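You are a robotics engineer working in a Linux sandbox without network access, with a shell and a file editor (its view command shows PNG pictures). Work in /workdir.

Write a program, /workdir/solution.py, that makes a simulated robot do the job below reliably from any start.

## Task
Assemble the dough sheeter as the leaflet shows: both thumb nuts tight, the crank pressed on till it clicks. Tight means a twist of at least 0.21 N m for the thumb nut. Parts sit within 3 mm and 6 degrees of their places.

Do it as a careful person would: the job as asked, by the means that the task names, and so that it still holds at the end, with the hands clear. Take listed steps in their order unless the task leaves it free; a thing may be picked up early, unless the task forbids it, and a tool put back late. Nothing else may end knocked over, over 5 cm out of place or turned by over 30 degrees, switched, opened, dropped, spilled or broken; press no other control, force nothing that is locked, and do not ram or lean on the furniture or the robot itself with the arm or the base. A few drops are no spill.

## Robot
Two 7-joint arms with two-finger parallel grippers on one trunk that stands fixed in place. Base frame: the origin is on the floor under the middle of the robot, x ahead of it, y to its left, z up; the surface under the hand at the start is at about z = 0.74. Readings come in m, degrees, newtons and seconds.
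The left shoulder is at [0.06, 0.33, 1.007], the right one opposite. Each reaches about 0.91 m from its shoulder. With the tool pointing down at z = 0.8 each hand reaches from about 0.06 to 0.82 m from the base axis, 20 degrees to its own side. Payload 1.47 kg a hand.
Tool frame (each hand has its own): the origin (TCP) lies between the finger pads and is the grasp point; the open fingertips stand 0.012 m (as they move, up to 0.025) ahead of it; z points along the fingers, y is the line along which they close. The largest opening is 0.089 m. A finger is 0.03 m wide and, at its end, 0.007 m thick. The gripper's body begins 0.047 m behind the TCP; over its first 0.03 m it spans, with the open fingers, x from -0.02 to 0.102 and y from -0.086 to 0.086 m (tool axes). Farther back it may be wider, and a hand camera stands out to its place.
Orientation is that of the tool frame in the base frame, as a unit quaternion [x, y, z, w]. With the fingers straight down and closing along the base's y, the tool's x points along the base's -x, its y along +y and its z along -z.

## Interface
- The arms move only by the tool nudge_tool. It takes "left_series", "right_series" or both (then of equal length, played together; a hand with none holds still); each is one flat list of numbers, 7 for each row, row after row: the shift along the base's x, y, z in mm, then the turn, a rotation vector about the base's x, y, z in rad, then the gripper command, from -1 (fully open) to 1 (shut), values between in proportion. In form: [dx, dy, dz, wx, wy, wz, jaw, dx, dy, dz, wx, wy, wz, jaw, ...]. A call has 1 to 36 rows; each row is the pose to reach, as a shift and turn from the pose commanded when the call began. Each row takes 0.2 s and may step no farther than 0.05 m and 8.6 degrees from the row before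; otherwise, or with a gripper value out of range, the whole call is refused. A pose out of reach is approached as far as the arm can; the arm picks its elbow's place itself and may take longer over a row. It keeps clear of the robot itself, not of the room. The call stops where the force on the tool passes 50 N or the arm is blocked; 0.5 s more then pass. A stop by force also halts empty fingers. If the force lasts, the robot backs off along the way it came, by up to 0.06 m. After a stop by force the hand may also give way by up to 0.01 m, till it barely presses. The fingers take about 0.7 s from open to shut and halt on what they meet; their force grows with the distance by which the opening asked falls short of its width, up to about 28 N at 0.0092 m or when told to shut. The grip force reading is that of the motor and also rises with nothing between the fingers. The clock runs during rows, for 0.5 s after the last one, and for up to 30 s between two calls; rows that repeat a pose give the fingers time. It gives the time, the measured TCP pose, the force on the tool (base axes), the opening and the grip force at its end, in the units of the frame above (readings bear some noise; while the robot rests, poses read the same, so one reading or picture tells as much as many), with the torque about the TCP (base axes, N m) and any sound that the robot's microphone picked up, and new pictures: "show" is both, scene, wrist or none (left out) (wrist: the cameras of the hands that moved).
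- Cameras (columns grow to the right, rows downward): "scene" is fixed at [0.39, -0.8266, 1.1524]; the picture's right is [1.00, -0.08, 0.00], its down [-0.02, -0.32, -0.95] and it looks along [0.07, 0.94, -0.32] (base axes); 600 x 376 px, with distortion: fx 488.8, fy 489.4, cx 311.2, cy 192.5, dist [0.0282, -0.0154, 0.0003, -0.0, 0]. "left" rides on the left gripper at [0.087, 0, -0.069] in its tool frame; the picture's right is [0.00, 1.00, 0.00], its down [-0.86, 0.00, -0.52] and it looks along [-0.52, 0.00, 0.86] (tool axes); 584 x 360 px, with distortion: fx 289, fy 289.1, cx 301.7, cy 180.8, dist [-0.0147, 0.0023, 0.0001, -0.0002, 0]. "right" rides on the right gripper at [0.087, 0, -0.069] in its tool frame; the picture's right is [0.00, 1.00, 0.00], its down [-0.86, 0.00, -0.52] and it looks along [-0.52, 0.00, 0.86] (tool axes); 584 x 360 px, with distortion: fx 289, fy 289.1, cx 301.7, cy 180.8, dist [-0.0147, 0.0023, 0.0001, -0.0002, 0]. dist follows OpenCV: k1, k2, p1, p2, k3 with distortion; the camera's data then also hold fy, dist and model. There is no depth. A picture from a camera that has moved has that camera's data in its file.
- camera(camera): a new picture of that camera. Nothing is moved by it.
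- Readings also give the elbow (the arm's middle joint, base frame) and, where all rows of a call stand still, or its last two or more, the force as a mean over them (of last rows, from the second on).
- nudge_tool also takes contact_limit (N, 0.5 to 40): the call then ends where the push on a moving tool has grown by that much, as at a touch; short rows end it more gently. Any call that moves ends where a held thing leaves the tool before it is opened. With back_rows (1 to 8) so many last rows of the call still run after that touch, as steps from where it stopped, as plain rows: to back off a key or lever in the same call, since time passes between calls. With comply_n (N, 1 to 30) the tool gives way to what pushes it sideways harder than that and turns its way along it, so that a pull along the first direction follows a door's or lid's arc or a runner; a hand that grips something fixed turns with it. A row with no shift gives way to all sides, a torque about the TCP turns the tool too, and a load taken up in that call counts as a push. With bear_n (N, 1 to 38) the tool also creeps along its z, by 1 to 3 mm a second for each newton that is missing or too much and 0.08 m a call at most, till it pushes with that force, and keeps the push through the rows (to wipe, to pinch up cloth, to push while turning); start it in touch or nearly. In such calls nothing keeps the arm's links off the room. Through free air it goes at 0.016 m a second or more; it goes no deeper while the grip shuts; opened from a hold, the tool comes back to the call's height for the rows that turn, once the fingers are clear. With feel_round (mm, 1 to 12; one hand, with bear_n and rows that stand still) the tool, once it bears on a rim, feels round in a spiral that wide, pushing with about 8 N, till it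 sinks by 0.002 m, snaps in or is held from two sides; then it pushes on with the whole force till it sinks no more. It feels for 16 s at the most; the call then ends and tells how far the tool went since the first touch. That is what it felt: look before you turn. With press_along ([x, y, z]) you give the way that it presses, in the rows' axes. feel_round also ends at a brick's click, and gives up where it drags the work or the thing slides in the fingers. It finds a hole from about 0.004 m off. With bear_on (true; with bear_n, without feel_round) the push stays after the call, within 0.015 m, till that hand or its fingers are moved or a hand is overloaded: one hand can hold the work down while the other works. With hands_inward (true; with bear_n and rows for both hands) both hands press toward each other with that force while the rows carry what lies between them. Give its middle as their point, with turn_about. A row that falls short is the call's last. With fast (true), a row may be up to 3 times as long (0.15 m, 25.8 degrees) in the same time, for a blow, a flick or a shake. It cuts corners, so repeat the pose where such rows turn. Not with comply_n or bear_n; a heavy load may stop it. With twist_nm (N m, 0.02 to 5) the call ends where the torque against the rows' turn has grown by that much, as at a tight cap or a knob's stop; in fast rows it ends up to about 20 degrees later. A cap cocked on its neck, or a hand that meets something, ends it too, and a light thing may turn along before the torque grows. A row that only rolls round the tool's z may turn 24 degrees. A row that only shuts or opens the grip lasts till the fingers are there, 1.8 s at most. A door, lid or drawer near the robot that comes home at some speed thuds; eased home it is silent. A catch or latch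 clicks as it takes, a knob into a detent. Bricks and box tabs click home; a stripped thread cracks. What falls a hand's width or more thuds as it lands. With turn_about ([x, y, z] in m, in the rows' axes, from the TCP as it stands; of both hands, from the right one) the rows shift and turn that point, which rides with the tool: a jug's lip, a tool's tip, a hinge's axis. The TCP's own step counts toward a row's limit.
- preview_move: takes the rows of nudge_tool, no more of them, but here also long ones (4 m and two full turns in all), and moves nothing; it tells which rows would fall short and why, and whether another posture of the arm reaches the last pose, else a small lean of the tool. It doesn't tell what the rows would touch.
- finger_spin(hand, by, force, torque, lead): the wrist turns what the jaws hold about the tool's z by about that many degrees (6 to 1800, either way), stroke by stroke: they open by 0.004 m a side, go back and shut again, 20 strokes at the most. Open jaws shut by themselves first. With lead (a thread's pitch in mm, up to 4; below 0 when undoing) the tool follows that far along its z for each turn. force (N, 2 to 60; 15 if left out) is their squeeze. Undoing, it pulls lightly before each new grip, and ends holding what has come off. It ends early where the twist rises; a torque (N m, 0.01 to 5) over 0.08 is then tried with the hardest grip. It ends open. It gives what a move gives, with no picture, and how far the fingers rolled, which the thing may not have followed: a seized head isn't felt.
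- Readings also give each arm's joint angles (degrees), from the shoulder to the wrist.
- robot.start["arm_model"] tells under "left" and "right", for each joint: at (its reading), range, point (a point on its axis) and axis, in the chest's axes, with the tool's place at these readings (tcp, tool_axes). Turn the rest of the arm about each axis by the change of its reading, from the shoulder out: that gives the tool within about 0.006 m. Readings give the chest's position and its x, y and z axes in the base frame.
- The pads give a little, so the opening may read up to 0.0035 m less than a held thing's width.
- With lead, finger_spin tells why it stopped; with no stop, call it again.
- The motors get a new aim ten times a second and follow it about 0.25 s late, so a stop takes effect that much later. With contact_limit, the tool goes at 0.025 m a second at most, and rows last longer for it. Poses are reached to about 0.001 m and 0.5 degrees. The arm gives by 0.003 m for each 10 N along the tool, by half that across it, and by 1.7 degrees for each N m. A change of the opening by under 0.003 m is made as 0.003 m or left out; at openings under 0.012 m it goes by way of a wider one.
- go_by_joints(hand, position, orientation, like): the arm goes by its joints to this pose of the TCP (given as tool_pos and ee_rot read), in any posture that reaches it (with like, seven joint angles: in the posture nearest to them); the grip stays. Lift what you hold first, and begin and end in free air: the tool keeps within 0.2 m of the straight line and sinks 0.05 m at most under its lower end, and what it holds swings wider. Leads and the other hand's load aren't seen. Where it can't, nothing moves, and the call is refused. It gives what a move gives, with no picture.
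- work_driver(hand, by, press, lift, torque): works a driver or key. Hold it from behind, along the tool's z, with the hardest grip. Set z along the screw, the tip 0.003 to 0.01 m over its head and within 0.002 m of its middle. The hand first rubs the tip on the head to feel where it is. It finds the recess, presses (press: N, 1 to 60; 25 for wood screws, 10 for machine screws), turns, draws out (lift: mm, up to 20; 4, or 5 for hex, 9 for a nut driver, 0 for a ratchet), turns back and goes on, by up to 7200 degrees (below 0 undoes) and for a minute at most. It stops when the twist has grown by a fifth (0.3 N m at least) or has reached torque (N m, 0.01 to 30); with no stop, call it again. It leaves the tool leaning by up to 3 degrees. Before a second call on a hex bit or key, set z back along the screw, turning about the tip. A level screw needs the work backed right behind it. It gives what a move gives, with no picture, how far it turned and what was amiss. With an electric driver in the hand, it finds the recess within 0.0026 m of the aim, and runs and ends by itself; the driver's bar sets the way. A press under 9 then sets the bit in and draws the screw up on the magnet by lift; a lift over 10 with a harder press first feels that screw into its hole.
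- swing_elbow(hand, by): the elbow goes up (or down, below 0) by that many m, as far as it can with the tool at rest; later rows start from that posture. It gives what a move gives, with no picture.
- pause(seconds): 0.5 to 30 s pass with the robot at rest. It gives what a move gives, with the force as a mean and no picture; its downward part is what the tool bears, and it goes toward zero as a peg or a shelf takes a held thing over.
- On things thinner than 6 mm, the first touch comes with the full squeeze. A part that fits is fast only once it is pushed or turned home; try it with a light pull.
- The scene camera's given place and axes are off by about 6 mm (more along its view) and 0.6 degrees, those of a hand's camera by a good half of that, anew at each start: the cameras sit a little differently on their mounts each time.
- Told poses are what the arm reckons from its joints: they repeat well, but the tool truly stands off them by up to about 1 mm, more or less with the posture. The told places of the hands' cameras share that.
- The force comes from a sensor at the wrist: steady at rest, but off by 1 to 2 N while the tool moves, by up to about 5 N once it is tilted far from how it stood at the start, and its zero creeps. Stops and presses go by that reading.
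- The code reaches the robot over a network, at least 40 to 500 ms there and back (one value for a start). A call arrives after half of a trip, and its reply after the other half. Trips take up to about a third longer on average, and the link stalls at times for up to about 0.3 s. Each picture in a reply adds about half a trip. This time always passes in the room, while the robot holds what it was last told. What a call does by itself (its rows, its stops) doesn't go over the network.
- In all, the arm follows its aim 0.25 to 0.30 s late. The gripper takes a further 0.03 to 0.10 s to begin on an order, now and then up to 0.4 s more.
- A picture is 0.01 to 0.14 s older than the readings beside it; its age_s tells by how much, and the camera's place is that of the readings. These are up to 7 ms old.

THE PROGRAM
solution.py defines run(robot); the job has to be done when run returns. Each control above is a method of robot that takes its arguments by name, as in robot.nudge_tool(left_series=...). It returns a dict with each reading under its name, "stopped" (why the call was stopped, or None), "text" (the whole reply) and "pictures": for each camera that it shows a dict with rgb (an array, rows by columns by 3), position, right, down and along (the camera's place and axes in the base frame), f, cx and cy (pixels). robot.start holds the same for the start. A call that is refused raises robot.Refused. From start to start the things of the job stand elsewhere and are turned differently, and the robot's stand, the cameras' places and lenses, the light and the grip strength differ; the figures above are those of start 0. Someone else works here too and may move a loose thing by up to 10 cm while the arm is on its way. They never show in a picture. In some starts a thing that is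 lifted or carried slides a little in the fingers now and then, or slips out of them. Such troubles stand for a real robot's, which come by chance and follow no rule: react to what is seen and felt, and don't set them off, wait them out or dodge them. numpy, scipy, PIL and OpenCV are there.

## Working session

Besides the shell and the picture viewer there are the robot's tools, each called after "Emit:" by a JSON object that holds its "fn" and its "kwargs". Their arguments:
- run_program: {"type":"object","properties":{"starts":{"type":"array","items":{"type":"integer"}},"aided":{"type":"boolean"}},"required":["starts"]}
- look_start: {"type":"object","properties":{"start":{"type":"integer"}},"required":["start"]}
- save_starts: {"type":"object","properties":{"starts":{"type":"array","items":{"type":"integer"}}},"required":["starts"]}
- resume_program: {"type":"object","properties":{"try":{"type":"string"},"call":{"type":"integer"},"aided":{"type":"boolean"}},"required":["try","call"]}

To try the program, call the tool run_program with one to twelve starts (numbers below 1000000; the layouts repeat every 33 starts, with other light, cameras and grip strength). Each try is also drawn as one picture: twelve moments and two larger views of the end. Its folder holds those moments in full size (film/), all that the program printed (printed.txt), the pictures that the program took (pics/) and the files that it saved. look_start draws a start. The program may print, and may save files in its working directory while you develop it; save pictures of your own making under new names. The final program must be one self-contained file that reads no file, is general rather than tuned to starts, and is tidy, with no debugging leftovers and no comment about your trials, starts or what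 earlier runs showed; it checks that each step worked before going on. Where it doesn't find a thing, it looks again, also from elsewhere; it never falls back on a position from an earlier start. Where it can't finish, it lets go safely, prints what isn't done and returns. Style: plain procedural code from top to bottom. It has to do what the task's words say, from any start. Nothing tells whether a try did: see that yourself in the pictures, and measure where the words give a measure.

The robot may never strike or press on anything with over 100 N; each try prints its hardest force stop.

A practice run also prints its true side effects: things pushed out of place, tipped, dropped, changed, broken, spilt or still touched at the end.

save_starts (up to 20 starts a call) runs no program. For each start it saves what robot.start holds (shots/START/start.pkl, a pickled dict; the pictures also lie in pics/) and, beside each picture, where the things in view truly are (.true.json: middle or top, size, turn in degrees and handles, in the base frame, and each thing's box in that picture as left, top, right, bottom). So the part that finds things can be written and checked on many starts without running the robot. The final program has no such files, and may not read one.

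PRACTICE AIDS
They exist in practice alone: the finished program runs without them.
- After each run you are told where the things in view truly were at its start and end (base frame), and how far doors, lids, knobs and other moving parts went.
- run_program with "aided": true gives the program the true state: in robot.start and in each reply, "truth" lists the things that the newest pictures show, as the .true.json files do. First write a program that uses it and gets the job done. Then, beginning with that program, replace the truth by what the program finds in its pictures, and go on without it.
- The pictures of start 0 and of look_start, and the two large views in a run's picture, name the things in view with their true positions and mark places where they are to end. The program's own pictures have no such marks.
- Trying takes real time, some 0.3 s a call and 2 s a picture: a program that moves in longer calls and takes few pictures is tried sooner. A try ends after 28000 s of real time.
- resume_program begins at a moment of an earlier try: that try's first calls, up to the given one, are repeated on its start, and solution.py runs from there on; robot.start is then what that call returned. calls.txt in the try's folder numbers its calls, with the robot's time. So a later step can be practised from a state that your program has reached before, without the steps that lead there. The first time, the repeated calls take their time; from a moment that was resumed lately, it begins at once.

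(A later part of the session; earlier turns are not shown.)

```bash
cd /workdir/dev; cat see.py
```

```text
from room import *

# ----------------------------------------------------------------------------------------------------------------
# Finding things in pictures, by their colours and edges
# ----------------------------------------------------------------------------------------------------------------

# Colours are told against the board's wood, as coolness, greenness and brightness: (share, middle, spread).
COLOUR_AXES = np.array([[-0.52, -0.33, 0.85], [-0.85, 1.37, -0.52], [0, 1, 0]], np.float32).T
COLOURS = {
    "wood": [(0.85, (0, 0, 0.02), (0.037, 0.015, 0.14)), (0.15, (-0.03, -0.014, -0.4), (0.08, 0.025, 0.35))],
    "green": [(0.85, (0.38, 0.175, 0.16), (0.025, 0.022, 0.16)), (0.15, (0.34, 0.18, -0.25), (0.045, 0.032, 0.3))],
    "blue": [(0.5, (0.97, 0.26, -0.36), (0.07, 0.05, 0.3)), (0.4, (0.74, 0.12, -0.35), (0.12, 0.06, 0.4)),
             (0.1, (1.17, 0.41, -0.93), (0.12, 0.09, 0.35))],
    "brass": [(0.4, (-1.17, 0.37, -0.83), (0.35, 0.14, 0.3)), (0.35, (-0.61, 0.22, -0.38), (0.14, 0.07, 0.3)),
              (0.25, (-0.3, 0.17, 0.1), (0.18, 0.07, 0.4))],
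    "dark": [(0.5, (0.4, 0.01, -0.8), (0.04, 0.025, 0.27)), (0.4, (0.16, -0.01, -1.4), (0.13, 0.045, 0.37)),
             (0.1, (0.37, 0.08, -1.3), (0.07, 0.07, 0.4))],
    "white": [(0.4, (0.37, 0.01, 0.4), (0.03, 0.015, 0.15)), (0.3, (0.3, 0.01, -0.05), (0.05, 0.025, 0.2)),
              (0.3, (0.2, 0.01, -0.3), (0.1, 0.035, 0.3))],
    "steel": [(0.4, (0.4, 0, 0.3), (0.03, 0.018, 0.25)), (0.25, (0.36, 0.03, -0.02), (0.025, 0.025, 0.13)),
              (0.15, (0.1, -0.01, -0.3), (0.11, 0.025, 0.2)), (0.2, (0.33, 0.05, -0.28), (0.06, 0.055, 0.3))],
    "flour": [(0.6, (0.02, 0.042, -0.24), (0.05, 0.023, 0.18)), (0.4, (0.15, 0.065, 0.1), (0.05, 0.03, 0.25))],
    "red": [(1.0, (-0.3, -0.8, -1.0), (0.2, 0.22, 0.35))],
    "print": [(0.7, (0.35, 0.0, 0.2), (0.05, 0.03, 0.3)), (0.3, (0.55, 0.08, -0.4), (0.25, 0.1, 0.5))],
}
TABLE_FRONT, SAMPLES = -228.0, (64, 200)
DIRECTIONS = np.array([(np.sqrt(1 - z * z) * np.cos(2.39996 * k), np.sqrt(1 - z * z) * np.sin(2.39996 * k), z)
                       for k, z in enumerate(np.linspace(-0.997, 0.997, 300))], np.float32)
chance = np.random.default_rng(0)


def read_colours(view):
    """Adds to a view how well each pixel fits each colour."""
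    features = np.log(view["image"] + 4) @ COLOUR_AXES
    wood, some = world.get(("wood", view["hand"]), np.array([-0.41, 0.02, 4.9])), features[::3, ::3].reshape(-1, 3)
    for radius in (0.14, 0.1, 0.07):
        near = (np.hypot(some[:, 0] - wood[0], 2.5 * (some[:, 1] - wood[1])) < radius) & (some[:, 2] > 4.2)
        wood = np.median(some[near], axis=0) if near.sum() > 800 else wood
    world["wood", view["hand"]] = wood
    features = cv2.split(features - wood.astype(np.float32))
    view["likeness"] = {
        colour: sum(np.float32(share / np.prod(widths)) * (1 + sum(
            ((f - np.float32(m)) / np.float32(w)) ** 2 for f, m, w in zip(features, middle, widths)) / 12) ** -7.5
            for share, middle, widths in blobs) for colour, blobs in COLOURS.items()}


def read_edges(view):
    """Adds to a view maps of its edges by their direction, widely and narrowly blurred."""
    gx, gy = (cv2.Sobel(view["image"], cv2.CV_32F, k, 1 - k, scale=0.125) for k in (1, 0))
    xx, yy, xy = (gx * gx).sum(axis=2), (gy * gy).sum(axis=2), (gx * gy).sum(axis=2)
    slope, angle = np.sqrt((xx + yy + np.hypot(xx - yy, 2 * xy)) / 2), np.arctan2(2 * xy, xx - yy) / 2
    across, pixels = np.dstack([np.cos(angle), np.sin(angle)]), all_pixels(view)
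    peak = (slope >= sample(slope, pixels + across)) & (slope >= sample(slope, pixels - across))
    strength = peak * slope ** 2 / (slope ** 2 + (2 + 0.03 * view["image"].mean(axis=2)) ** 2)
    layers = [strength * np.sin(angle - np.float32(k * np.pi / 8)) ** 6 for k in range(8)]
    view["lines"] = [np.array([np.clip(cv2.GaussianBlur(layer, (0, 0), blur) * (620 * blur), 0, 255)
                               for layer in layers]).astype(np.uint8) for blur in (2.8, 1.1)]


def all_pixels(view):
    return np.dstack(np.meshgrid(*(np.arange(n, dtype=np.float32) for n in view["image"].shape[1::-1])))


def paint_of(name, piece):
    return PAINT[name][min(piece, len(PAINT[name]) - 1)]


def scene(view, known):
    """A view with what the known bodies make of it: their depth, and how well each pixel does without a new thing."""
    if "lines" not in view:
        read_colours(view)
        read_edges(view)
    pixels, likeness = all_pixels(view), view["likeness"]
    depth, expected = np.full(pixels.shape[:2], 3000, np.float32), np.zeros(pixels.shape[:2], np.float32)
    for shape, T in known:
        back = inverse(T)
        eye = apply(back, view["eye"][:3, 3])
        for k, (piece, planes) in enumerate(zip(shape["pieces"], np.split(shape["planes"], shape["starts"][1:]))):
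            corners, z = project(view, apply(T, piece))
            low, high = (np.clip(v, 0, pixels.shape[1::-1]).astype(int)
                         for v in (corners.min(axis=0), corners.max(axis=0) + 2))
            cells = np.s_[low[1]:high[1], low[0]:high[0]]
            if z.max() > 20 and (high > low).all():
                ways = rays(view, pixels[cells]).reshape(-1, 3) @ T[:3, :3]
                hit = ray_hits({"planes": planes, "starts": [0]}, eye, eye + ways).reshape(depth[cells].shape)
                nearer = hit < depth[cells]
                depth[cells][nearer] = hit[nearer]
                expected[cells][nearer] = likeness[paint_of(shape["name"], k)][cells][nearer]
    blind = view["covered"].copy()
    if "frame" in world:
        blind |= apply(inverse(world["frame"]), on_level(view, pixels, TABLE))[..., 0] < TABLE_FRONT
    otherwise = (0.5 * (likeness["wood"] + likeness["green"]) + 0.03 * sum(likeness.values()) + 0.2
                 + 3 * cv2.dilate(expected, np.ones((2, 2))))
    return view | {"depth": np.where(view["covered"], 0, depth), "blind": blind, "otherwise": otherwise,
                   "known": known}


def evidence(seen, colour):
    """For each pixel of a scene, from -1 to 1: does it show something new in this colour?"""
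    if colour not in seen:
        odds = np.log((seen["likeness"][colour] + 0.01) / seen["otherwise"])
        seen[colour] = np.where(seen["blind"], 0, np.tanh(odds / 2.5))
    return seen[colour]


@functools.cache
def templates(name, count):
    """For each direction of view: points on the shape's visible faces and edges, and the area and length of these."""
    shape, colours, draw = SHAPES[name], sorted(set(PAINT[name])), np.random.default_rng(0)
    centre, edges, rows = middle_of(name), shape["edges"], []
    for way in DIRECTIONS:
        eye, side = centre + way * max(300, 2.5 * shape["radius"]), swing(Z, way)
        outline = (shape["corners"] - centre) @ side[:, :2]
        low, size = 1.1 * outline.min(axis=0), 1.1 * np.ptp(outline, axis=0)
        aims = centre + (low + size * (np.arange(4 * count)[:, None] * (0.7548777, 0.5698403) % 1)) @ side[:, :2].T
        shares = ray_hits(shape, eye, aims)
        hits = np.flatnonzero(np.isfinite(shares.min(axis=1)))
        faces = np.resize(hits, count)
        facing = np.einsum("nk,nfk->nf", eye - edges[:, 0], edges[:, 2:]) > 0
        index = np.flatnonzero(np.where(shape["rounded"], facing[:, 0] != facing[:, 1], True))
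        index = index[ray_hits(shape, eye, edges[index, 0]).min(axis=1) >= 1]
        worth = np.linalg.norm(np.cross(edges[index, 1], way), axis=1)
        worth *= np.where(facing[index, 0] != facing[index, 1], 1, 0.6)
        rims = index[np.searchsorted(np.cumsum(worth), (np.arange(count) + draw.random()) / count * worth.sum())]
        rows.append((np.vstack([eye + (aims[faces] - eye) * shares[faces].min(axis=1)[:, None], edges[rims, 0],
                                edges[rims, 0] + edges[rims, 1]]),
                     [colours.index(paint_of(name, k)) for k in shares[faces].argmin(axis=1)],
                     size.prod() * len(hits) / (4 * count), worth.sum() * shape["step"]))
    points, paints, areas, lengths = (np.array(column) for column in zip(*rows))
    return points.astype(np.float32), paints, areas, lengths, colours


def middle_of(name):
    corners = SHAPES[name]["corners"]
    return (corners.min(axis=0) + corners.max(axis=0)) / 2


def judge(name, poses, scenes, sharp=1):
    """How well a shape at each pose explains the scenes, and the most that it could earn with what is in sight."""
    count = SAMPLES[sharp]
    points, paints, areas, lengths, colours = templates(name, count)
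    earned, possible = np.zeros(len(poses)), np.zeros(len(poses))
    for seen in scenes:
        local = (inverse(seen["eye"]) @ poses).astype(np.float32)
        way = -np.einsum("nij,ni->nj", local[:, :3, :3], local[:, :3, :3] @ middle_of(name) + local[:, :3, 3])
        k = (way.astype(np.float32) @ DIRECTIONS.T).argmax(axis=1)
        x, y, z = (local[:, :3, :3] @ points[k].transpose(0, 2, 1) + local[:, :3, 3:]).transpose(1, 0, 2)
        K, (height, width) = seen["K"].astype(np.float32), seen["depth"].shape
        u, v = (a / np.maximum(z, 1) * K[i, i] + (K[i, 2] + 0.5) for i, a in enumerate((x, y)))
        faces, rims, tips = (np.s_[:, n * count:(n + 1) * count] for n in range(3))
        turn = np.rint(np.arctan2(v[tips] - v[rims], u[tips] - u[rims]) * (8 / np.pi)).astype(np.int32) % 8
        u, v, z = (a[:, :2 * count] for a in (u, v, z))
        cell = np.clip(v, 0, height - 1).astype(np.int32) * width + np.clip(u, 0, width - 1).astype(np.int32)
        shown = (u > 2) & (u < width - 2) & (v > 2) & (v < height - 2) & (z < seen["depth"].ravel()[cell] + 5)
        colour = sum(evidence(seen, c).ravel()[cell[faces]] * (paints[k] == n) for n, c in enumerate(colours))
        line = seen["lines"][sharp].ravel()[turn * (width * height) + cell[rims]] / np.float32(255)
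        nearness = np.sqrt(300 / np.maximum(z[:, 0], 100)) / count
        area, length = nearness * areas[k] / 7, nearness * lengths[k]
        earned += area * (colour * shown[faces]).sum(axis=1) + length * ((line - 0.25) * shown[rims]).sum(axis=1)
        possible += (area * (shown[faces] & ~seen["blind"].ravel()[cell[faces]]).sum(axis=1)
                     + 0.75 * length * shown[rims].sum(axis=1))
    return earned, possible


def ground(points):
    """The height of the table, the board or the frame's foot under the points."""
    if "frame" not in world:
        return np.full(points.shape[:-1], TABLE + BOARD_THICK + 3)
    x, y, _ = np.moveaxis(apply(inverse(world["frame"]), points), -1, 0)
    return board_level() + np.where((abs(x + 25) > 152) | (abs(y) > 417), -BOARD_THICK,
                                    np.where((abs(x) < 81) & (abs(y) < 104), 13.8, 0))


def settled(name, poses, flat):
    """The poses, with the flat ones put down on the ground and the others kept from sinking into it."""
    if name == "frame" and not flat.any():
        return poses
    corners = SHAPES[name]["corners"]
    corners = apply_each(poses, corners[::1 + len(corners) // 40])
    gap = (corners[..., 2] - ground(corners)).min(axis=1)
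    poses = poses.copy()
    poses[:, 2, 3] -= np.where(flat, gap, np.minimum(gap + 2, 0))
    return poses


def jiggled(poses, centre, twists):
    turns = Rotation.from_rotvec(twists[:, 3:]).as_matrix() @ poses[:, :3, :3]
    moved = poses.copy()
    moved[:, :3, :3] = turns
    moved[:, :3, 3] += twists[:, :3] + (poses[:, :3, :3] - turns) @ centre
    return moved


def climb(name, poses, flat, scenes, stages):
    """Improves many guesses at once by small random changes, keeping fewer of them from stage to stage."""
    centre, size = middle_of(name), min(SHAPES[name]["radius"], 70)
    for count, step, sharp in stages:
        merit = judge(name, poses, scenes, sharp)[0]
        order = np.argsort(-merit * np.where(flat, 1.03, 1))
        order = order[np.argsort(np.where(flat[order], np.cumsum(flat[order]), np.cumsum(~flat[order])))][:count]
        poses, flat, merit = poses[order], flat[order], merit[order]
        tries = max(3, 240 // len(poses))
        for _ in range(4):
            level = np.repeat(flat, tries)
            twists = chance.normal(size=(len(level), 6)) * (chance.random((len(level), 6)) < 0.6) * step
            twists[:, 3:] *= 1.5 / size
            twists[level, 3:5] = 0
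            new = settled(name, jiggled(np.repeat(poses, tries, axis=0), centre, twists), level)
            gains = judge(name, new, scenes, sharp)[0].reshape(-1, tries)
            better = gains.max(axis=1) > merit
            poses[better] = new[(np.arange(len(poses)) * tries + gains.argmax(axis=1))[better]]
            merit = np.maximum(merit, gains.max(axis=1))
    return poses, flat, merit


def guesses(name, seed, count):
    """Poses round a point: lying flat on one of the shape's sides, or leaning any way."""
    rests = np.array([swing(down, -Z) for down in RESTS[name]])[chance.integers(len(RESTS[name]), size=count)]
    flat = (np.arange(count) % 2 == 0) | (name in ("frame", "leaflet"))
    lean = chance.normal(size=(count, 3)) * (~flat * chance.choice((0.02, 0.2, 0.5), count))[:, None]
    turns = (Rotation.from_rotvec(np.outer(chance.random(count) * 2 * np.pi, Z))
             * Rotation.from_rotvec(lean)).as_matrix() @ rests
    key = SHAPES[name]["pieces"][-1].mean(axis=0) if name == "crank handle" else middle_of(name)
    poses = np.tile(np.eye(4), (count, 1, 1))
    poses[:, :3, :3] = turns
    poses[:, :3, 3] = seed - turns @ key + chance.normal(size=(count, 3)) * (*[SHAPES[name]["radius"] / 7] * 2, 4)
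    return settled(name, poses, flat), flat


def polished(name, T, flat, scenes):
    belief = spread((3, 3, 1), (0.2, 0.2, 8)) if flat else spread(3, 6)
    return fit(SHAPES[name], T, scenes, (3, 2.5, 2, 2, 1.5, 1.5), belief, scenes[0]["known"])[0]


def search(name, seed, scenes, thorough=False):
    """The best pose for a shape near a point, what it earns, and which share that is of what it could."""
    size = np.sqrt(SHAPES[name]["radius"] / 25)
    stages = [(240, 4 * size, 0), (160, 2.5, 0)] if thorough else [(90, 4 * size, 0)]
    poses, flat, merit = climb(name, *guesses(name, seed, 4000 if thorough else 1500), scenes,
                               stages + [(40, 2.5 * size, 0), (20, 1.5, 0), (12, 1, 1)])
    best = [np.where(flat == kind, merit, -1e6).argmax() for kind in np.unique(flat)]
    poses = np.array([poses[k] @ T for k in best for T in [np.eye(4), *LOOKALIKES.get(name, ())]])
    flat = np.repeat(flat[best], len(poses) // len(best))
    if not flat.all():
        poses, flat = np.concatenate([poses, poses[flat]]), np.r_[flat, ~flat[flat]]
    poses, flat, merit = climb(name, settled(name, poses, flat), flat, scenes,
                               [(len(poses), 2.5, 0), (len(poses), 1.2, 1), (6, 0.6, 1)])
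    poses = np.array([polished(name, T, level, scenes) for T, level in zip(poses, flat)])
    earned, possible = judge(name, poses, scenes)
    k = (earned * np.where(flat, 1.04, 1)).argmax()
    return {"name": name, "pose": poses[k], "flat": flat[k], "merit": earned[k], "share": earned[k] / (possible[k] + 30)}


def seeds(name, scenes, middle, reach, heights):
    """Points in a square at which the scenes agree that there is a patch in the shape's colour, the clearest first."""
    size = {"crank handle": 16, "frame": 130, "leaflet": 130}.get(name, min(np.ptp(SHAPES[name]["corners"], axis=0)[:2]))
    colours = PAINT[name][-1:] if name == "crank handle" else set(PAINT[name])
    x, y = (np.arange(middle[k] - reach[k], middle[k] + reach[k], 4.0) for k in (0, 1))
    grid = np.stack(np.meshgrid(x, y, [0.0], indexing="ij"), axis=-1)[:, :, 0]
    grid[..., 2] = ground(grid)
    layers = []
    for height in heights:
        total, count = np.zeros(grid.shape[:2], np.float32), np.zeros(grid.shape[:2], np.float32)
        for seen in scenes:
            pixels, depth = project(seen, grid + Z * height)
            shown = in_picture(seen, pixels) & (depth < sample(seen["depth"], pixels))
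            value = sample(np.max([evidence(seen, colour) for colour in colours], axis=0).astype(np.float32), pixels)
            total, count = total + shown * value, count + shown * abs(value)
        layers.append(cv2.GaussianBlur(total / (count + 0.7), (0, 0), size / 14))
    best, height = np.max(layers, axis=0), np.array(heights)[np.argmax(layers, axis=0)]
    peaks = (best > 0.05) & (best == cv2.dilate(best, np.ones((2 * int(size / 5) + 1,) * 2)))
    return (grid + Z * height[..., None])[peaks][np.argsort(-best[peaks])]


def showing(scenes, point, most=4):
    """The scenes that show a point best."""
    def clearness(seen):
        pixels, depth = project(seen, point + box((-10, 10), (-10, 10), (0, 10))[None])
        return (in_picture(seen, pixels) & (depth < sample(seen["depth"], pixels) + 10)).mean() / depth.mean()
    return sorted([seen for seen in scenes if clearness(seen) > 0], key=clearness, reverse=True)[:most]


def overlap(a, b):
    return max((depth_outside(SHAPES[p["name"]], apply(inverse(p["pose"]) @ q["pose"], SHAPES[q["name"]]["edges"][:, 0]))
                < 2).mean() for p, q in ((a, b), (b, a)))


def find(views, names, middle, reach, heights=(12, 25, 45)):
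    """Looks for parts in a rectangle round a point, the big ones first, and adds those it finds to the things."""
    names, found = list(names), []
    for big, enough, spare in ((True, 0.45, 2), (True, 0.33, 4), (False, 0.45, 2), (False, 0.28, 5)):
        wanted = sorted({name for name in names if (SHAPES[name]["radius"] > 50) == big})
        scenes = [scene(view, bodies()) for view in views] if wanted else []
        finds = [search(name, seed, showing(scenes, seed)) for name in wanted
                 for seed in seeds(name, scenes, middle, reach, heights)[:names.count(name) + spare]]
        for thing in sorted(finds, key=lambda f: -f["merit"] * f["share"]):
            if thing["name"] in names and thing["share"] > enough and all(overlap(thing, f) < 0.1 for f in found):
                names.remove(thing["name"])
                found.append(thing | {"state": "loose"})
                things.append(found[-1])
    return found


def refind(name, T, scenes, wide, narrow, axes=np.eye(3)):
    """Finds a shape again near a pose, and the share of it that the scenes bear out.

    wide and narrow tell how far off it may be and how far it likely is, in mm along the axes and degrees round them.
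    """
    turn, poses = np.kron(np.eye(2), axes), T[None]
    scale, belief = np.r_[wide[:3], np.radians(wide[3:])], turn @ spread(narrow[:3], narrow[3:]) @ turn.T
    for count, shrink, sharp in ((900, 1, 0), (400, 0.3, 0), (200, 0.12, 1), (200, 0.05, 1)):
        twists = chance.normal(size=(count, 6)) * chance.random((count, 1)) * scale * shrink @ turn.T
        poses = np.concatenate([poses, jiggled(poses[chance.integers(len(poses), size=count)], middle_of(name), twists)])
        poses = poses[np.argsort(-judge(name, poses, scenes, sharp)[0])[:8]]
    poses = np.array([fit(SHAPES[name], start, scenes, (4, 3, 3, 2, 2, 1.5, 1.5), belief, scenes[0]["known"])[0]
                      for start in (T, poses[0])])
    earned, possible = judge(name, poses, scenes)
    k = int(earned[1] > earned[0] + 0.05 * possible[0])
    return poses[k], earned[k] / (possible[k] + 30)
```

```bash
cd /workdir/dev; cat plan.py tools.py
```

```text
from see import *

# ----------------------------------------------------------------------------------------------------------------
# Choosing a hand and a grip, and where to set a part down when it cannot go to its seat in one move
# ----------------------------------------------------------------------------------------------------------------


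def pinch(axis, width, xs, ys, zs, sideways=9):
    """Two opposite faces that the fingers can close on, given by the patch midway between them."""
    return {"axis": axis, "width": width, "sideways": sideways,
            "patch": np.unique(box(*(np.linspace(*ends, 11) for ends in (xs, ys, zs))), axis=0)}


def bearing_pinches(height):
    xs, ys, zs, flat = (-17, 17), (-11.5, 11.5), (-height / 2, height / 2), (0, 0)
    return [pinch(Y, 23, xs, flat, zs), pinch(X, 34, flat, ys, zs, 5), pinch(Z, height, xs, ys, flat)]


# A part is mounted by its first pinch; the others serve to turn it over.
PINCHES = {
    "bottom bearing": bearing_pinches(18), "middle bearing": bearing_pinches(40), "top bearing": bearing_pinches(25),
    "white roller": [pinch(X, 36, (0, 0), (-55, 55), (-5, 5), 24)],
    "steel roller": [pinch(X, 36, (0, 0), (-55, 55), (-5, 5), 24)],
    "feed plate": [pinch(Y, 4, (-34, 34), (57.75, 57.75), (4.3, 21.3), 14)],
    "top bridge": [pinch(X, 46, (0, 0), (-65, 65), (0, BRIDGE_THICK), 16)],
    "thumb nut": [pinch(Y, 27.2, (-1, 1), (0, 0), (-3.2, 8), 13)],
    "flour duster": [pinch(Y, 37, (-4, 4), (0, 0), (-12, 23.7))],
    "crank handle": [pinch(Y, 10.2, (-6.3, 6.3), (-17.4, -17.4), (-43, -12), 1),
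                     pinch(Z, 22, (-4, 4), (-66, -26), (-55, -55), 6)],
}
ROUND = {"white roller": Y, "steel roller": Y, "thumb nut": Z, "flour duster": Z}
# The turns that leave a part as it is.
SYMMETRIES = {name: [np.eye(3), rot(Z, 180)] for name in PINCHES} | {
    name: [rot(axis, angle) for angle in range(0, 360, 15)] for name, axis in ROUND.items()} | {
    "middle bearing": [np.eye(3), rot(X, 180), rot(Y, 180), rot(Z, 180)], "crank handle": [np.eye(3)]}
# From how high a part may slide down into its seat, where the hand has no room to take it all the way.
SLIDES = {"bottom bearing": 45, "middle bearing": 40, "top bearing": 10, "thumb nut": 3, "feed plate": 3}
# How much wider than a part the fingers open, and how far they step away from the bridge as they leave the crank.
GAP, SIDESTEP = 9.0, 3.0


@functools.cache
def grips(name):
    """All ways to hold a part: the tool's poses in the part's axes, the widths, costs, and which will do to mount."""
    shape, found = SHAPES[name], []
    for number, faces in enumerate(PINCHES[name]):
        axis, patch, width = faces["axis"], faces["patch"], faces["width"]
        ways = [rot(axis, angle) @ (X if axis[2] else -Z) for angle in range(0, 360, 15)]
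        tools = np.array([pose(patch.mean(axis=0), np.c_[np.cross(y, z), y, z]) @ pose((x, 0, depth - fingertip(width)))
                          for z in ways for y in (axis, -axis) for depth in np.arange(-12, 19, 2.0)
                          for x in np.linspace(-1, 1, 7 if name == "thumb nut" else 5) * faces["sideways"]])
        on_pad = np.einsum("nij,npi->npj", tools[:, :3, :3], patch - tools[:, None, :3, 3]) - Z * fingertip(width)
        covered = np.clip(np.min([PAD_HALF - abs(on_pad[..., 0]), -on_pad[..., 2], on_pad[..., 2] + PAD_LENGTH],
                                 axis=0) / 3, 0, 1)
        share = covered.sum(axis=1) / covered.sum(axis=1).max()
        lever = np.linalg.norm(covered @ patch / (covered.sum(axis=1)[:, None] + 1e-6) - patch.mean(axis=0), axis=1)
        cost = 3 * (1 - share) ** 2 + lever / 40 + abs(on_pad[..., 0].mean(axis=1)) / 40 + 0.3 * (number > 0)
        good = np.flatnonzero(share > 0.25)
        hand = np.vstack([finger_points(round(width + 2)), finger_points(round(width + GAP)), BODY_POINTS]) + 2 * Z
        for k in good:
            points = apply(tools[k], hand)
            points = points[((points > shape["corners"].min(axis=0)) & (points < shape["corners"].max(axis=0))).all(axis=1)]
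            if not len(points) or depth_outside(shape, points).min() > 0:
                found.append((tools[k], width, cost[k], number == 0))
    return dict(zip(("pose", "width", "cost", "mounts"), (np.array(column) for column in zip(*found))))


def some(table, index):
    return {key: column[index] for key, column in table.items()}


def equivalents(name, T):
    """The poses in which a part fills the same space as at T."""
    axis = T[:3, :3] @ ROUND.get(name, 0 * Z)
    if np.linalg.norm(axis[:2]) > 0.1:
        T = pose(T[:3, 3], swing(T[:3, :3] @ PINCHES[name][0]["axis"], np.cross(Z, axis)) @ T[:3, :3])
        T = T if T[:3, :3] @ ROUND[name] @ axis > 0 else T @ pose(turn=rot(PINCHES[name][0]["axis"], 180))
    return np.array([T @ pose(turn=turn) for turn in SYMMETRIES[name]])


def seat_poses(name, seat):
    if name == "crank handle":
        return np.array([world["frame"] @ seat @ pose(turn=rot(Y, angle)) for angle in range(-120, 121, 15)])
    return equivalents(name, world["frame"] @ seat)


def options(held, poses, maps, most_tilt, most_lift=0, hands=HANDS):
    """For each hand, each of a part's poses and each grip: what it costs to have the hand there, and its pose."""
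    tools = (poses[:, None] @ held["pose"]).reshape(-1, 4, 4)
    widths, tilts = np.tile(held["width"], len(poses)), np.degrees(np.arccos(np.clip(-tools[:, 2, 2], -1, 1)))
    cost = np.full(len(tools), np.inf)
    for width in np.unique(widths):
        k = np.flatnonzero((widths == width) & (tilts < most_tilt) & (abs(tools[:, 2, 1]) < 0.55))
        lifts = lifts_needed(maps, tools[k], (width, width + GAP), most_lift)
        costs = lifts / (3 + most_lift / 1.5) + (1.3, 0.3, 0)
        cost[k] = costs.min(axis=1) + 1.8 * tilts[k] / most_tilt + 2 * abs(tools[k, 2, 1])
        tools[k, 2, 3] += np.nan_to_num(lifts[np.arange(len(k)), costs.argmin(axis=1)], posinf=0)
    k, costs = np.flatnonzero(np.isfinite(cost)), np.full((len(HANDS), len(tools)), np.inf)
    for hand in hands if len(k) else ():
        ease = reach(hand, tools[k])[1]
        costs[HANDS.index(hand), k] = np.where(ease > 6, cost[k] + np.maximum(0, 35 - ease) / 15, np.inf)
    return costs.reshape(len(HANDS), len(poses), -1), tools.reshape(len(poses), -1, 4, 4)


def pick_options(name, T, maps, failed=()):
    """For each hand and grip: the least cost of picking a part up that way, and the part's pose that goes with it."""
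    poses = equivalents(name, T)
    costs, tools = options(grips(name), poses, maps, 63)
    for tool in failed:
        costs += 2 * ((abs(tools[..., :3, :3] - tool[:3, :3]).max(axis=(2, 3)) < 0.4)
                      & (np.linalg.norm(tools[..., :3, 3] - tool[:3, 3], axis=2) < 15))
    return costs.min(axis=1) + grips(name)["cost"], poses[costs.argmin(axis=1)]


def mount_options(name, seat, held, maps, hands=HANDS, leeway=0):
    if name == "crank handle":
        hands, seat = set(hands) & {"right"}, shifted(seat, -SIDESTEP * Y)
    return options(held, seat_poses(name, seat), maps, 34 + 2 * leeway, SLIDES.get(name, 0) + leeway, hands)


def resting(name, down):
    """A part's pose with that side down, above the origin and standing on its level."""
    turn = swing(down, -Z)
    return pose(-turn @ middle_of(name) * (1, 1, 0) - Z * (SHAPES[name]["corners"] @ turn[2]).min(), turn)


def rest_options(name, picks):
    """The ways in which a part, picked up at these costs, can be set down in the open: the most upright first."""
    held, found = grips(name), []
    for down in RESTS[name] + [X, -X] * (name == "feed plate"):
        T = resting(name, down)
        tools = T @ held["pose"]
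        tilts = np.degrees(np.arccos(np.clip(-tools[:, 2, 2], -1, 1)))
        lowest = np.array([(hand_cloud((round(width), round(width + GAP)))[0] @ tool[2, :3]).min() + tool[2, 3]
                           for tool, width in zip(tools, held["width"])])
        costs = picks + np.where((tilts < 63) & (lowest > -3.5) & (abs(tools[:, 2, 1]) < 0.1),
                                 tilts / 60 + np.maximum(0, 1.2 - lowest) / 3, np.inf)
        upright = max((T[:3, :3] @ turn)[2, 2] for turn in SYMMETRIES[name]) if name != "crank handle" else 1
        for hand, cost in zip(HANDS, costs):
            best = np.argsort(cost)[:8]
            if np.isfinite(cost[best[0]]):
                found.append((round(1 - upright), cost[best[0]], hand, T, best[np.isfinite(cost[best])]))
    return sorted(found, key=lambda option: option[:2])


def in_the_way(places, margin):
    """Whether places (frame's axes) lie under the feed plates or in the swing of the crank."""
    x, y = abs(places[..., 0]) - margin, places[..., 1]
    return ((x < 108) & (abs(y) < 100 + margin)) | ((x < 70) & (y < 0) & (y > -185 - margin))


def free_spots(name, maps):
    """Open places on the board, well apart from each other, with how crowded each is."""
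    grid = np.array([(x, y, 0) for x in range(-140, 91, 10) for y in range(-380, 381, 10)], float)
    radius = np.linalg.norm(SHAPES[name]["corners"] - middle_of(name), axis=1).max()
    spots = apply(world["frame"], grid[~in_the_way(grid, radius + 5)])
    distances = cv2.distanceTransform((maps[0] < board_level() + 2).astype(np.uint8), cv2.DIST_L2, 5)
    room = height_at(distances, spots) - radius
    found = []
    for k in np.argsort(-room - 5 * chance.random(len(room))):
        if room[k] > 8 and len(found) < 12 and all(np.linalg.norm(spots[k] - spot) > 70 for spot, _ in found):
            found.append((spots[k], max(0, 60 - room[k]) / 40))
    return found


def stagings(name, picks, maps):
    """A few good moves that set a part down in the open, as upright as can be."""
    spots, found = free_spots(name, maps), []
    for lean, _, hand, T, index in rest_options(name, picks) if spots else ():
        if len(found) >= 6 and lean > found[-1]["lean"]:
            break
        poses = np.array([pose(spot, rot(Z, yaw)) @ T for spot, _ in spots for yaw in range(0, 360, 30)])
        side = HANDS.index(hand)
        costs = options(some(grips(name), index), poses, maps, 63, 5, [hand])[0][side] + picks[side, index]
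        costs += (np.repeat([crowded for _, crowded in spots], 12) + 0.3 * chance.random(len(poses)))[:, None]
        for _ in range(4):
            p, g = np.unravel_index(costs.argmin(), costs.shape)
            if np.isfinite(costs[p, g]):
                found.append({"hand": hand, "grip": index[g], "spot": poses[p], "cost": costs[p, g], "lean": lean})
            costs[p // 12 * 12:p // 12 * 12 + 12] += 1
            costs[p % 12::12] += 1.5
            costs[p] = np.inf
    return sorted(found, key=lambda move: (move["lean"], move["cost"]))[:8]


def plan(thing, seat):
    """The next move for a loose thing on its way to a seat (or just into the open, with no seat); or None."""
    name, maps = thing["name"], relief(bodies(thing))
    held, mounts = grips(name), np.full((len(HANDS), len(grips(name)["cost"])), np.inf)
    if seat is not None:
        mounts[:, held["mounts"]] = mount_options(name, seat, some(held, held["mounts"]), maps)[0].min(axis=1)
    picks, poses = pick_options(name, thing["pose"], maps, thing.get("failed", ()))
    picks[HANDS.index(world["turn"])] -= 0.4
    side, grip = np.unravel_index((picks + mounts).argmin(), picks.shape)
    best = {"hand": HANDS[side], "grip": grip, "spot": None, "cost": (picks + mounts).min()}
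    for move in stagings(name, picks, maps) if best["cost"] > 8 else ():
        if move["cost"] + 3 < best["cost"]:
            after = pick_options(name, move["spot"], maps)[0]
            rest = (after + mounts).min()
            if not np.isfinite(rest):
                rest = min([20 + 10 * lean + cost for lean, cost, *_ in rest_options(name, after)], default=80)
            if move["cost"] + 2 + rest < best["cost"]:
                best = move | {"cost": move["cost"] + 2 + rest}
    if not np.isfinite(best["cost"]):
        return None
    return best | {"pose": poses[HANDS.index(best["hand"]), best["grip"]], "grip": some(held, best["grip"])}
import pickle,sys
from geo import *
def load(path):
    sh=pickle.load(open(path,'rb'))
    vs=[]
    for s in sh:
        v=make_view(s['pic']); v['tag']=s['tag']; v['cam']=s['cam']; v['told']=v['eye'].copy(); v['truth']=s.get('truth')
        if s.get('pose') is not None: v['tool']=pose(1000*s['pose'][0],s['pose'][1])
        vs.append(v)
    return vs
def overlay(v,bodies,scale=2,crop=None,gain=1.3,flip=True,others=(),col=(0,255,255)):
    im=v['image'][:,:,::-1]
    im=(255*(np.clip(im/255.*gain,0,1))**0.8).astype(np.uint8)
    if crop is None: crop=(0,0,im.shape[1],im.shape[0])
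    M=np.array([[scale,0,-crop[0]*scale],[0,scale,-crop[1]*scale]],float)
    im=cv2.warpAffine(im,M,(int((crop[2]-crop[0])*scale),int((crop[3]-crop[1])*scale)),flags=cv2.INTER_CUBIC)
    for k,(sh,T) in enumerate(bodies):
        idx=seen_edges(v,sh,T,[b for j,b in enumerate(bodies) if j!=k]+list(others))
        px=(project(v,apply(T,sh['edges'][idx,0]))[0]-crop[:2])*scale
        for p in px: cv2.circle(im,(int(p[0]*16),int(p[1]*16)),12,col,-1,cv2.LINE_AA,4)
    return np.ascontiguousarray(im[::-1,::-1]) if flip else im
def around(v,p,half):
    c=project(v,np.array(p,float))[0]
    return (c[0]-half,c[1]-half,c[0]+half,c[1]+half)
def sheet(ims,cols,out='/workdir/tmp/l.png',labels=None):
    h=max(i.shape[0] for i in ims); w=max(i.shape[1] for i in ims)
    ims=[cv2.copyMakeBorder(i,0,h-i.shape[0],0,w-i.shape[1],0) for i in ims]
    if labels:
        for i,l in zip(ims,labels): cv2.putText(i,str(l),(3,14),0,.45,(0,0,255),1,cv2.LINE_AA)
    while len(ims)%cols: ims.append(np.zeros_like(ims[0]))
    cv2.imwrite(out,np.vstack([np.hstack(ims[i:i+cols]) for i in range(0,len(ims),cols)]))
```

```bash
cd /workdir/runs/017_start67; grep -c camera calls.txt; grep camera calls.txt | head -12; ls pics/*.png | head -20; ls pics/*.png | tail -3; tail -3 calls.txt; wc -l log.txt; cat pics/005_right.json | head -40
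```

```text
341
4 8.4 s camera
8 17.0 s camera
17 32.5 s camera
20 38.2 s camera
24 43.9 s camera
27 49.2 s camera
30 52.6 s camera
33 58.0 s camera
37 63.1 s camera
44 76.1 s camera
47 81.9 s camera
51 87.7 s camera
pics/000_left.png
pics/000_right.png
pics/000_scene.png
pics/005_right.png
pics/010_left.png
pics/022_right.png
pics/026_right.png
pics/031_right.png
pics/035_right.png
pics/038_right.png
pics/042_right.png
pics/047_right.png
pics/056_left.png
pics/060_left.png
pics/065_left.png
pics/069_left.png
pics/072_left.png
pics/077_left.png
pics/080_left.png
pics/085_left.png
pics/989_right.png
pics/991_right.png
pics/999_right.png
1874 3712.7 s nudge_tool
1875 3717.0 s go_by_joints
1876 3722.3 s nudge_tool
1233 log.txt
{"position": [0.4287, -0.2293, 1.2298], "right": [0.0016, -1.0, -0.0002], "down": [-0.9652, -0.0014, -0.2617], "along": [0.2617, 0.0006, -0.9652], "f": 289.0, "cx": 301.7, "cy": 180.8, "fy": 289.1, "dist": [-0.0147, 0.0023, 0.0001, -0.0002, 0], "model": "radial", "age_s": 0.079}
```

```bash
cd /workdir/runs/017_start67; grep -n "install" log.txt | cut -c1-150
```

```text
10:  64  104 install: bottom bearing <0.0 -85.0 49.0|0 0 0>
38: 100  191 =install True
39: 100  191 install: bottom bearing <0.0 85.0 49.0|0 0 0>
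67: 137  256 =install True
68: 137  256 install: white roller <0.0 0.0 58.0|0 0 0>
96: 170  306 =install True
97: 170  306 install: middle bearing <0.0 -85.0 78.0|0 0 0>
123: 206  375 =install True
124: 206  375 install: middle bearing <0.0 85.0 78.0|0 0 0>
168: 298  539 =install True
169: 298  539 install: steel roller <0.0 0.0 98.0|0 0 0>
359: 558  974 =install True
360: 558  974 install: top bearing <0.0 -85.0 110.7|0 0 0>
385: 586 1017 =install True
386: 586 1017 install: top bearing <0.0 85.0 110.7|0 0 0>
425: 647 1126 =install True
442: 673 1192 install: feed plate <59.5 0.0 69.0|0 0 0>
467: 701 1237 =install True
468: 701 1237 install: feed plate <-59.5 0.0 69.0|0 0 0>
503: 751 1309 =install True
504: 751 1309 install: top bridge <0.0 0.0 123.3|0 0 0>
756:1178 1861 =install True
757:1178 1861 install: thumb nut <20.5 85.0 148.5|0 0 0>
940:1416 2441 =install True
941:1416 2441 install: thumb nut <-20.5 -85.0 148.5|0 0 0>
983:1471 2687 =install True
984:1471 2687 install: crank handle <0.0 -104.5 98.0|0 0 0>
1231:1875 3709 =install False
```

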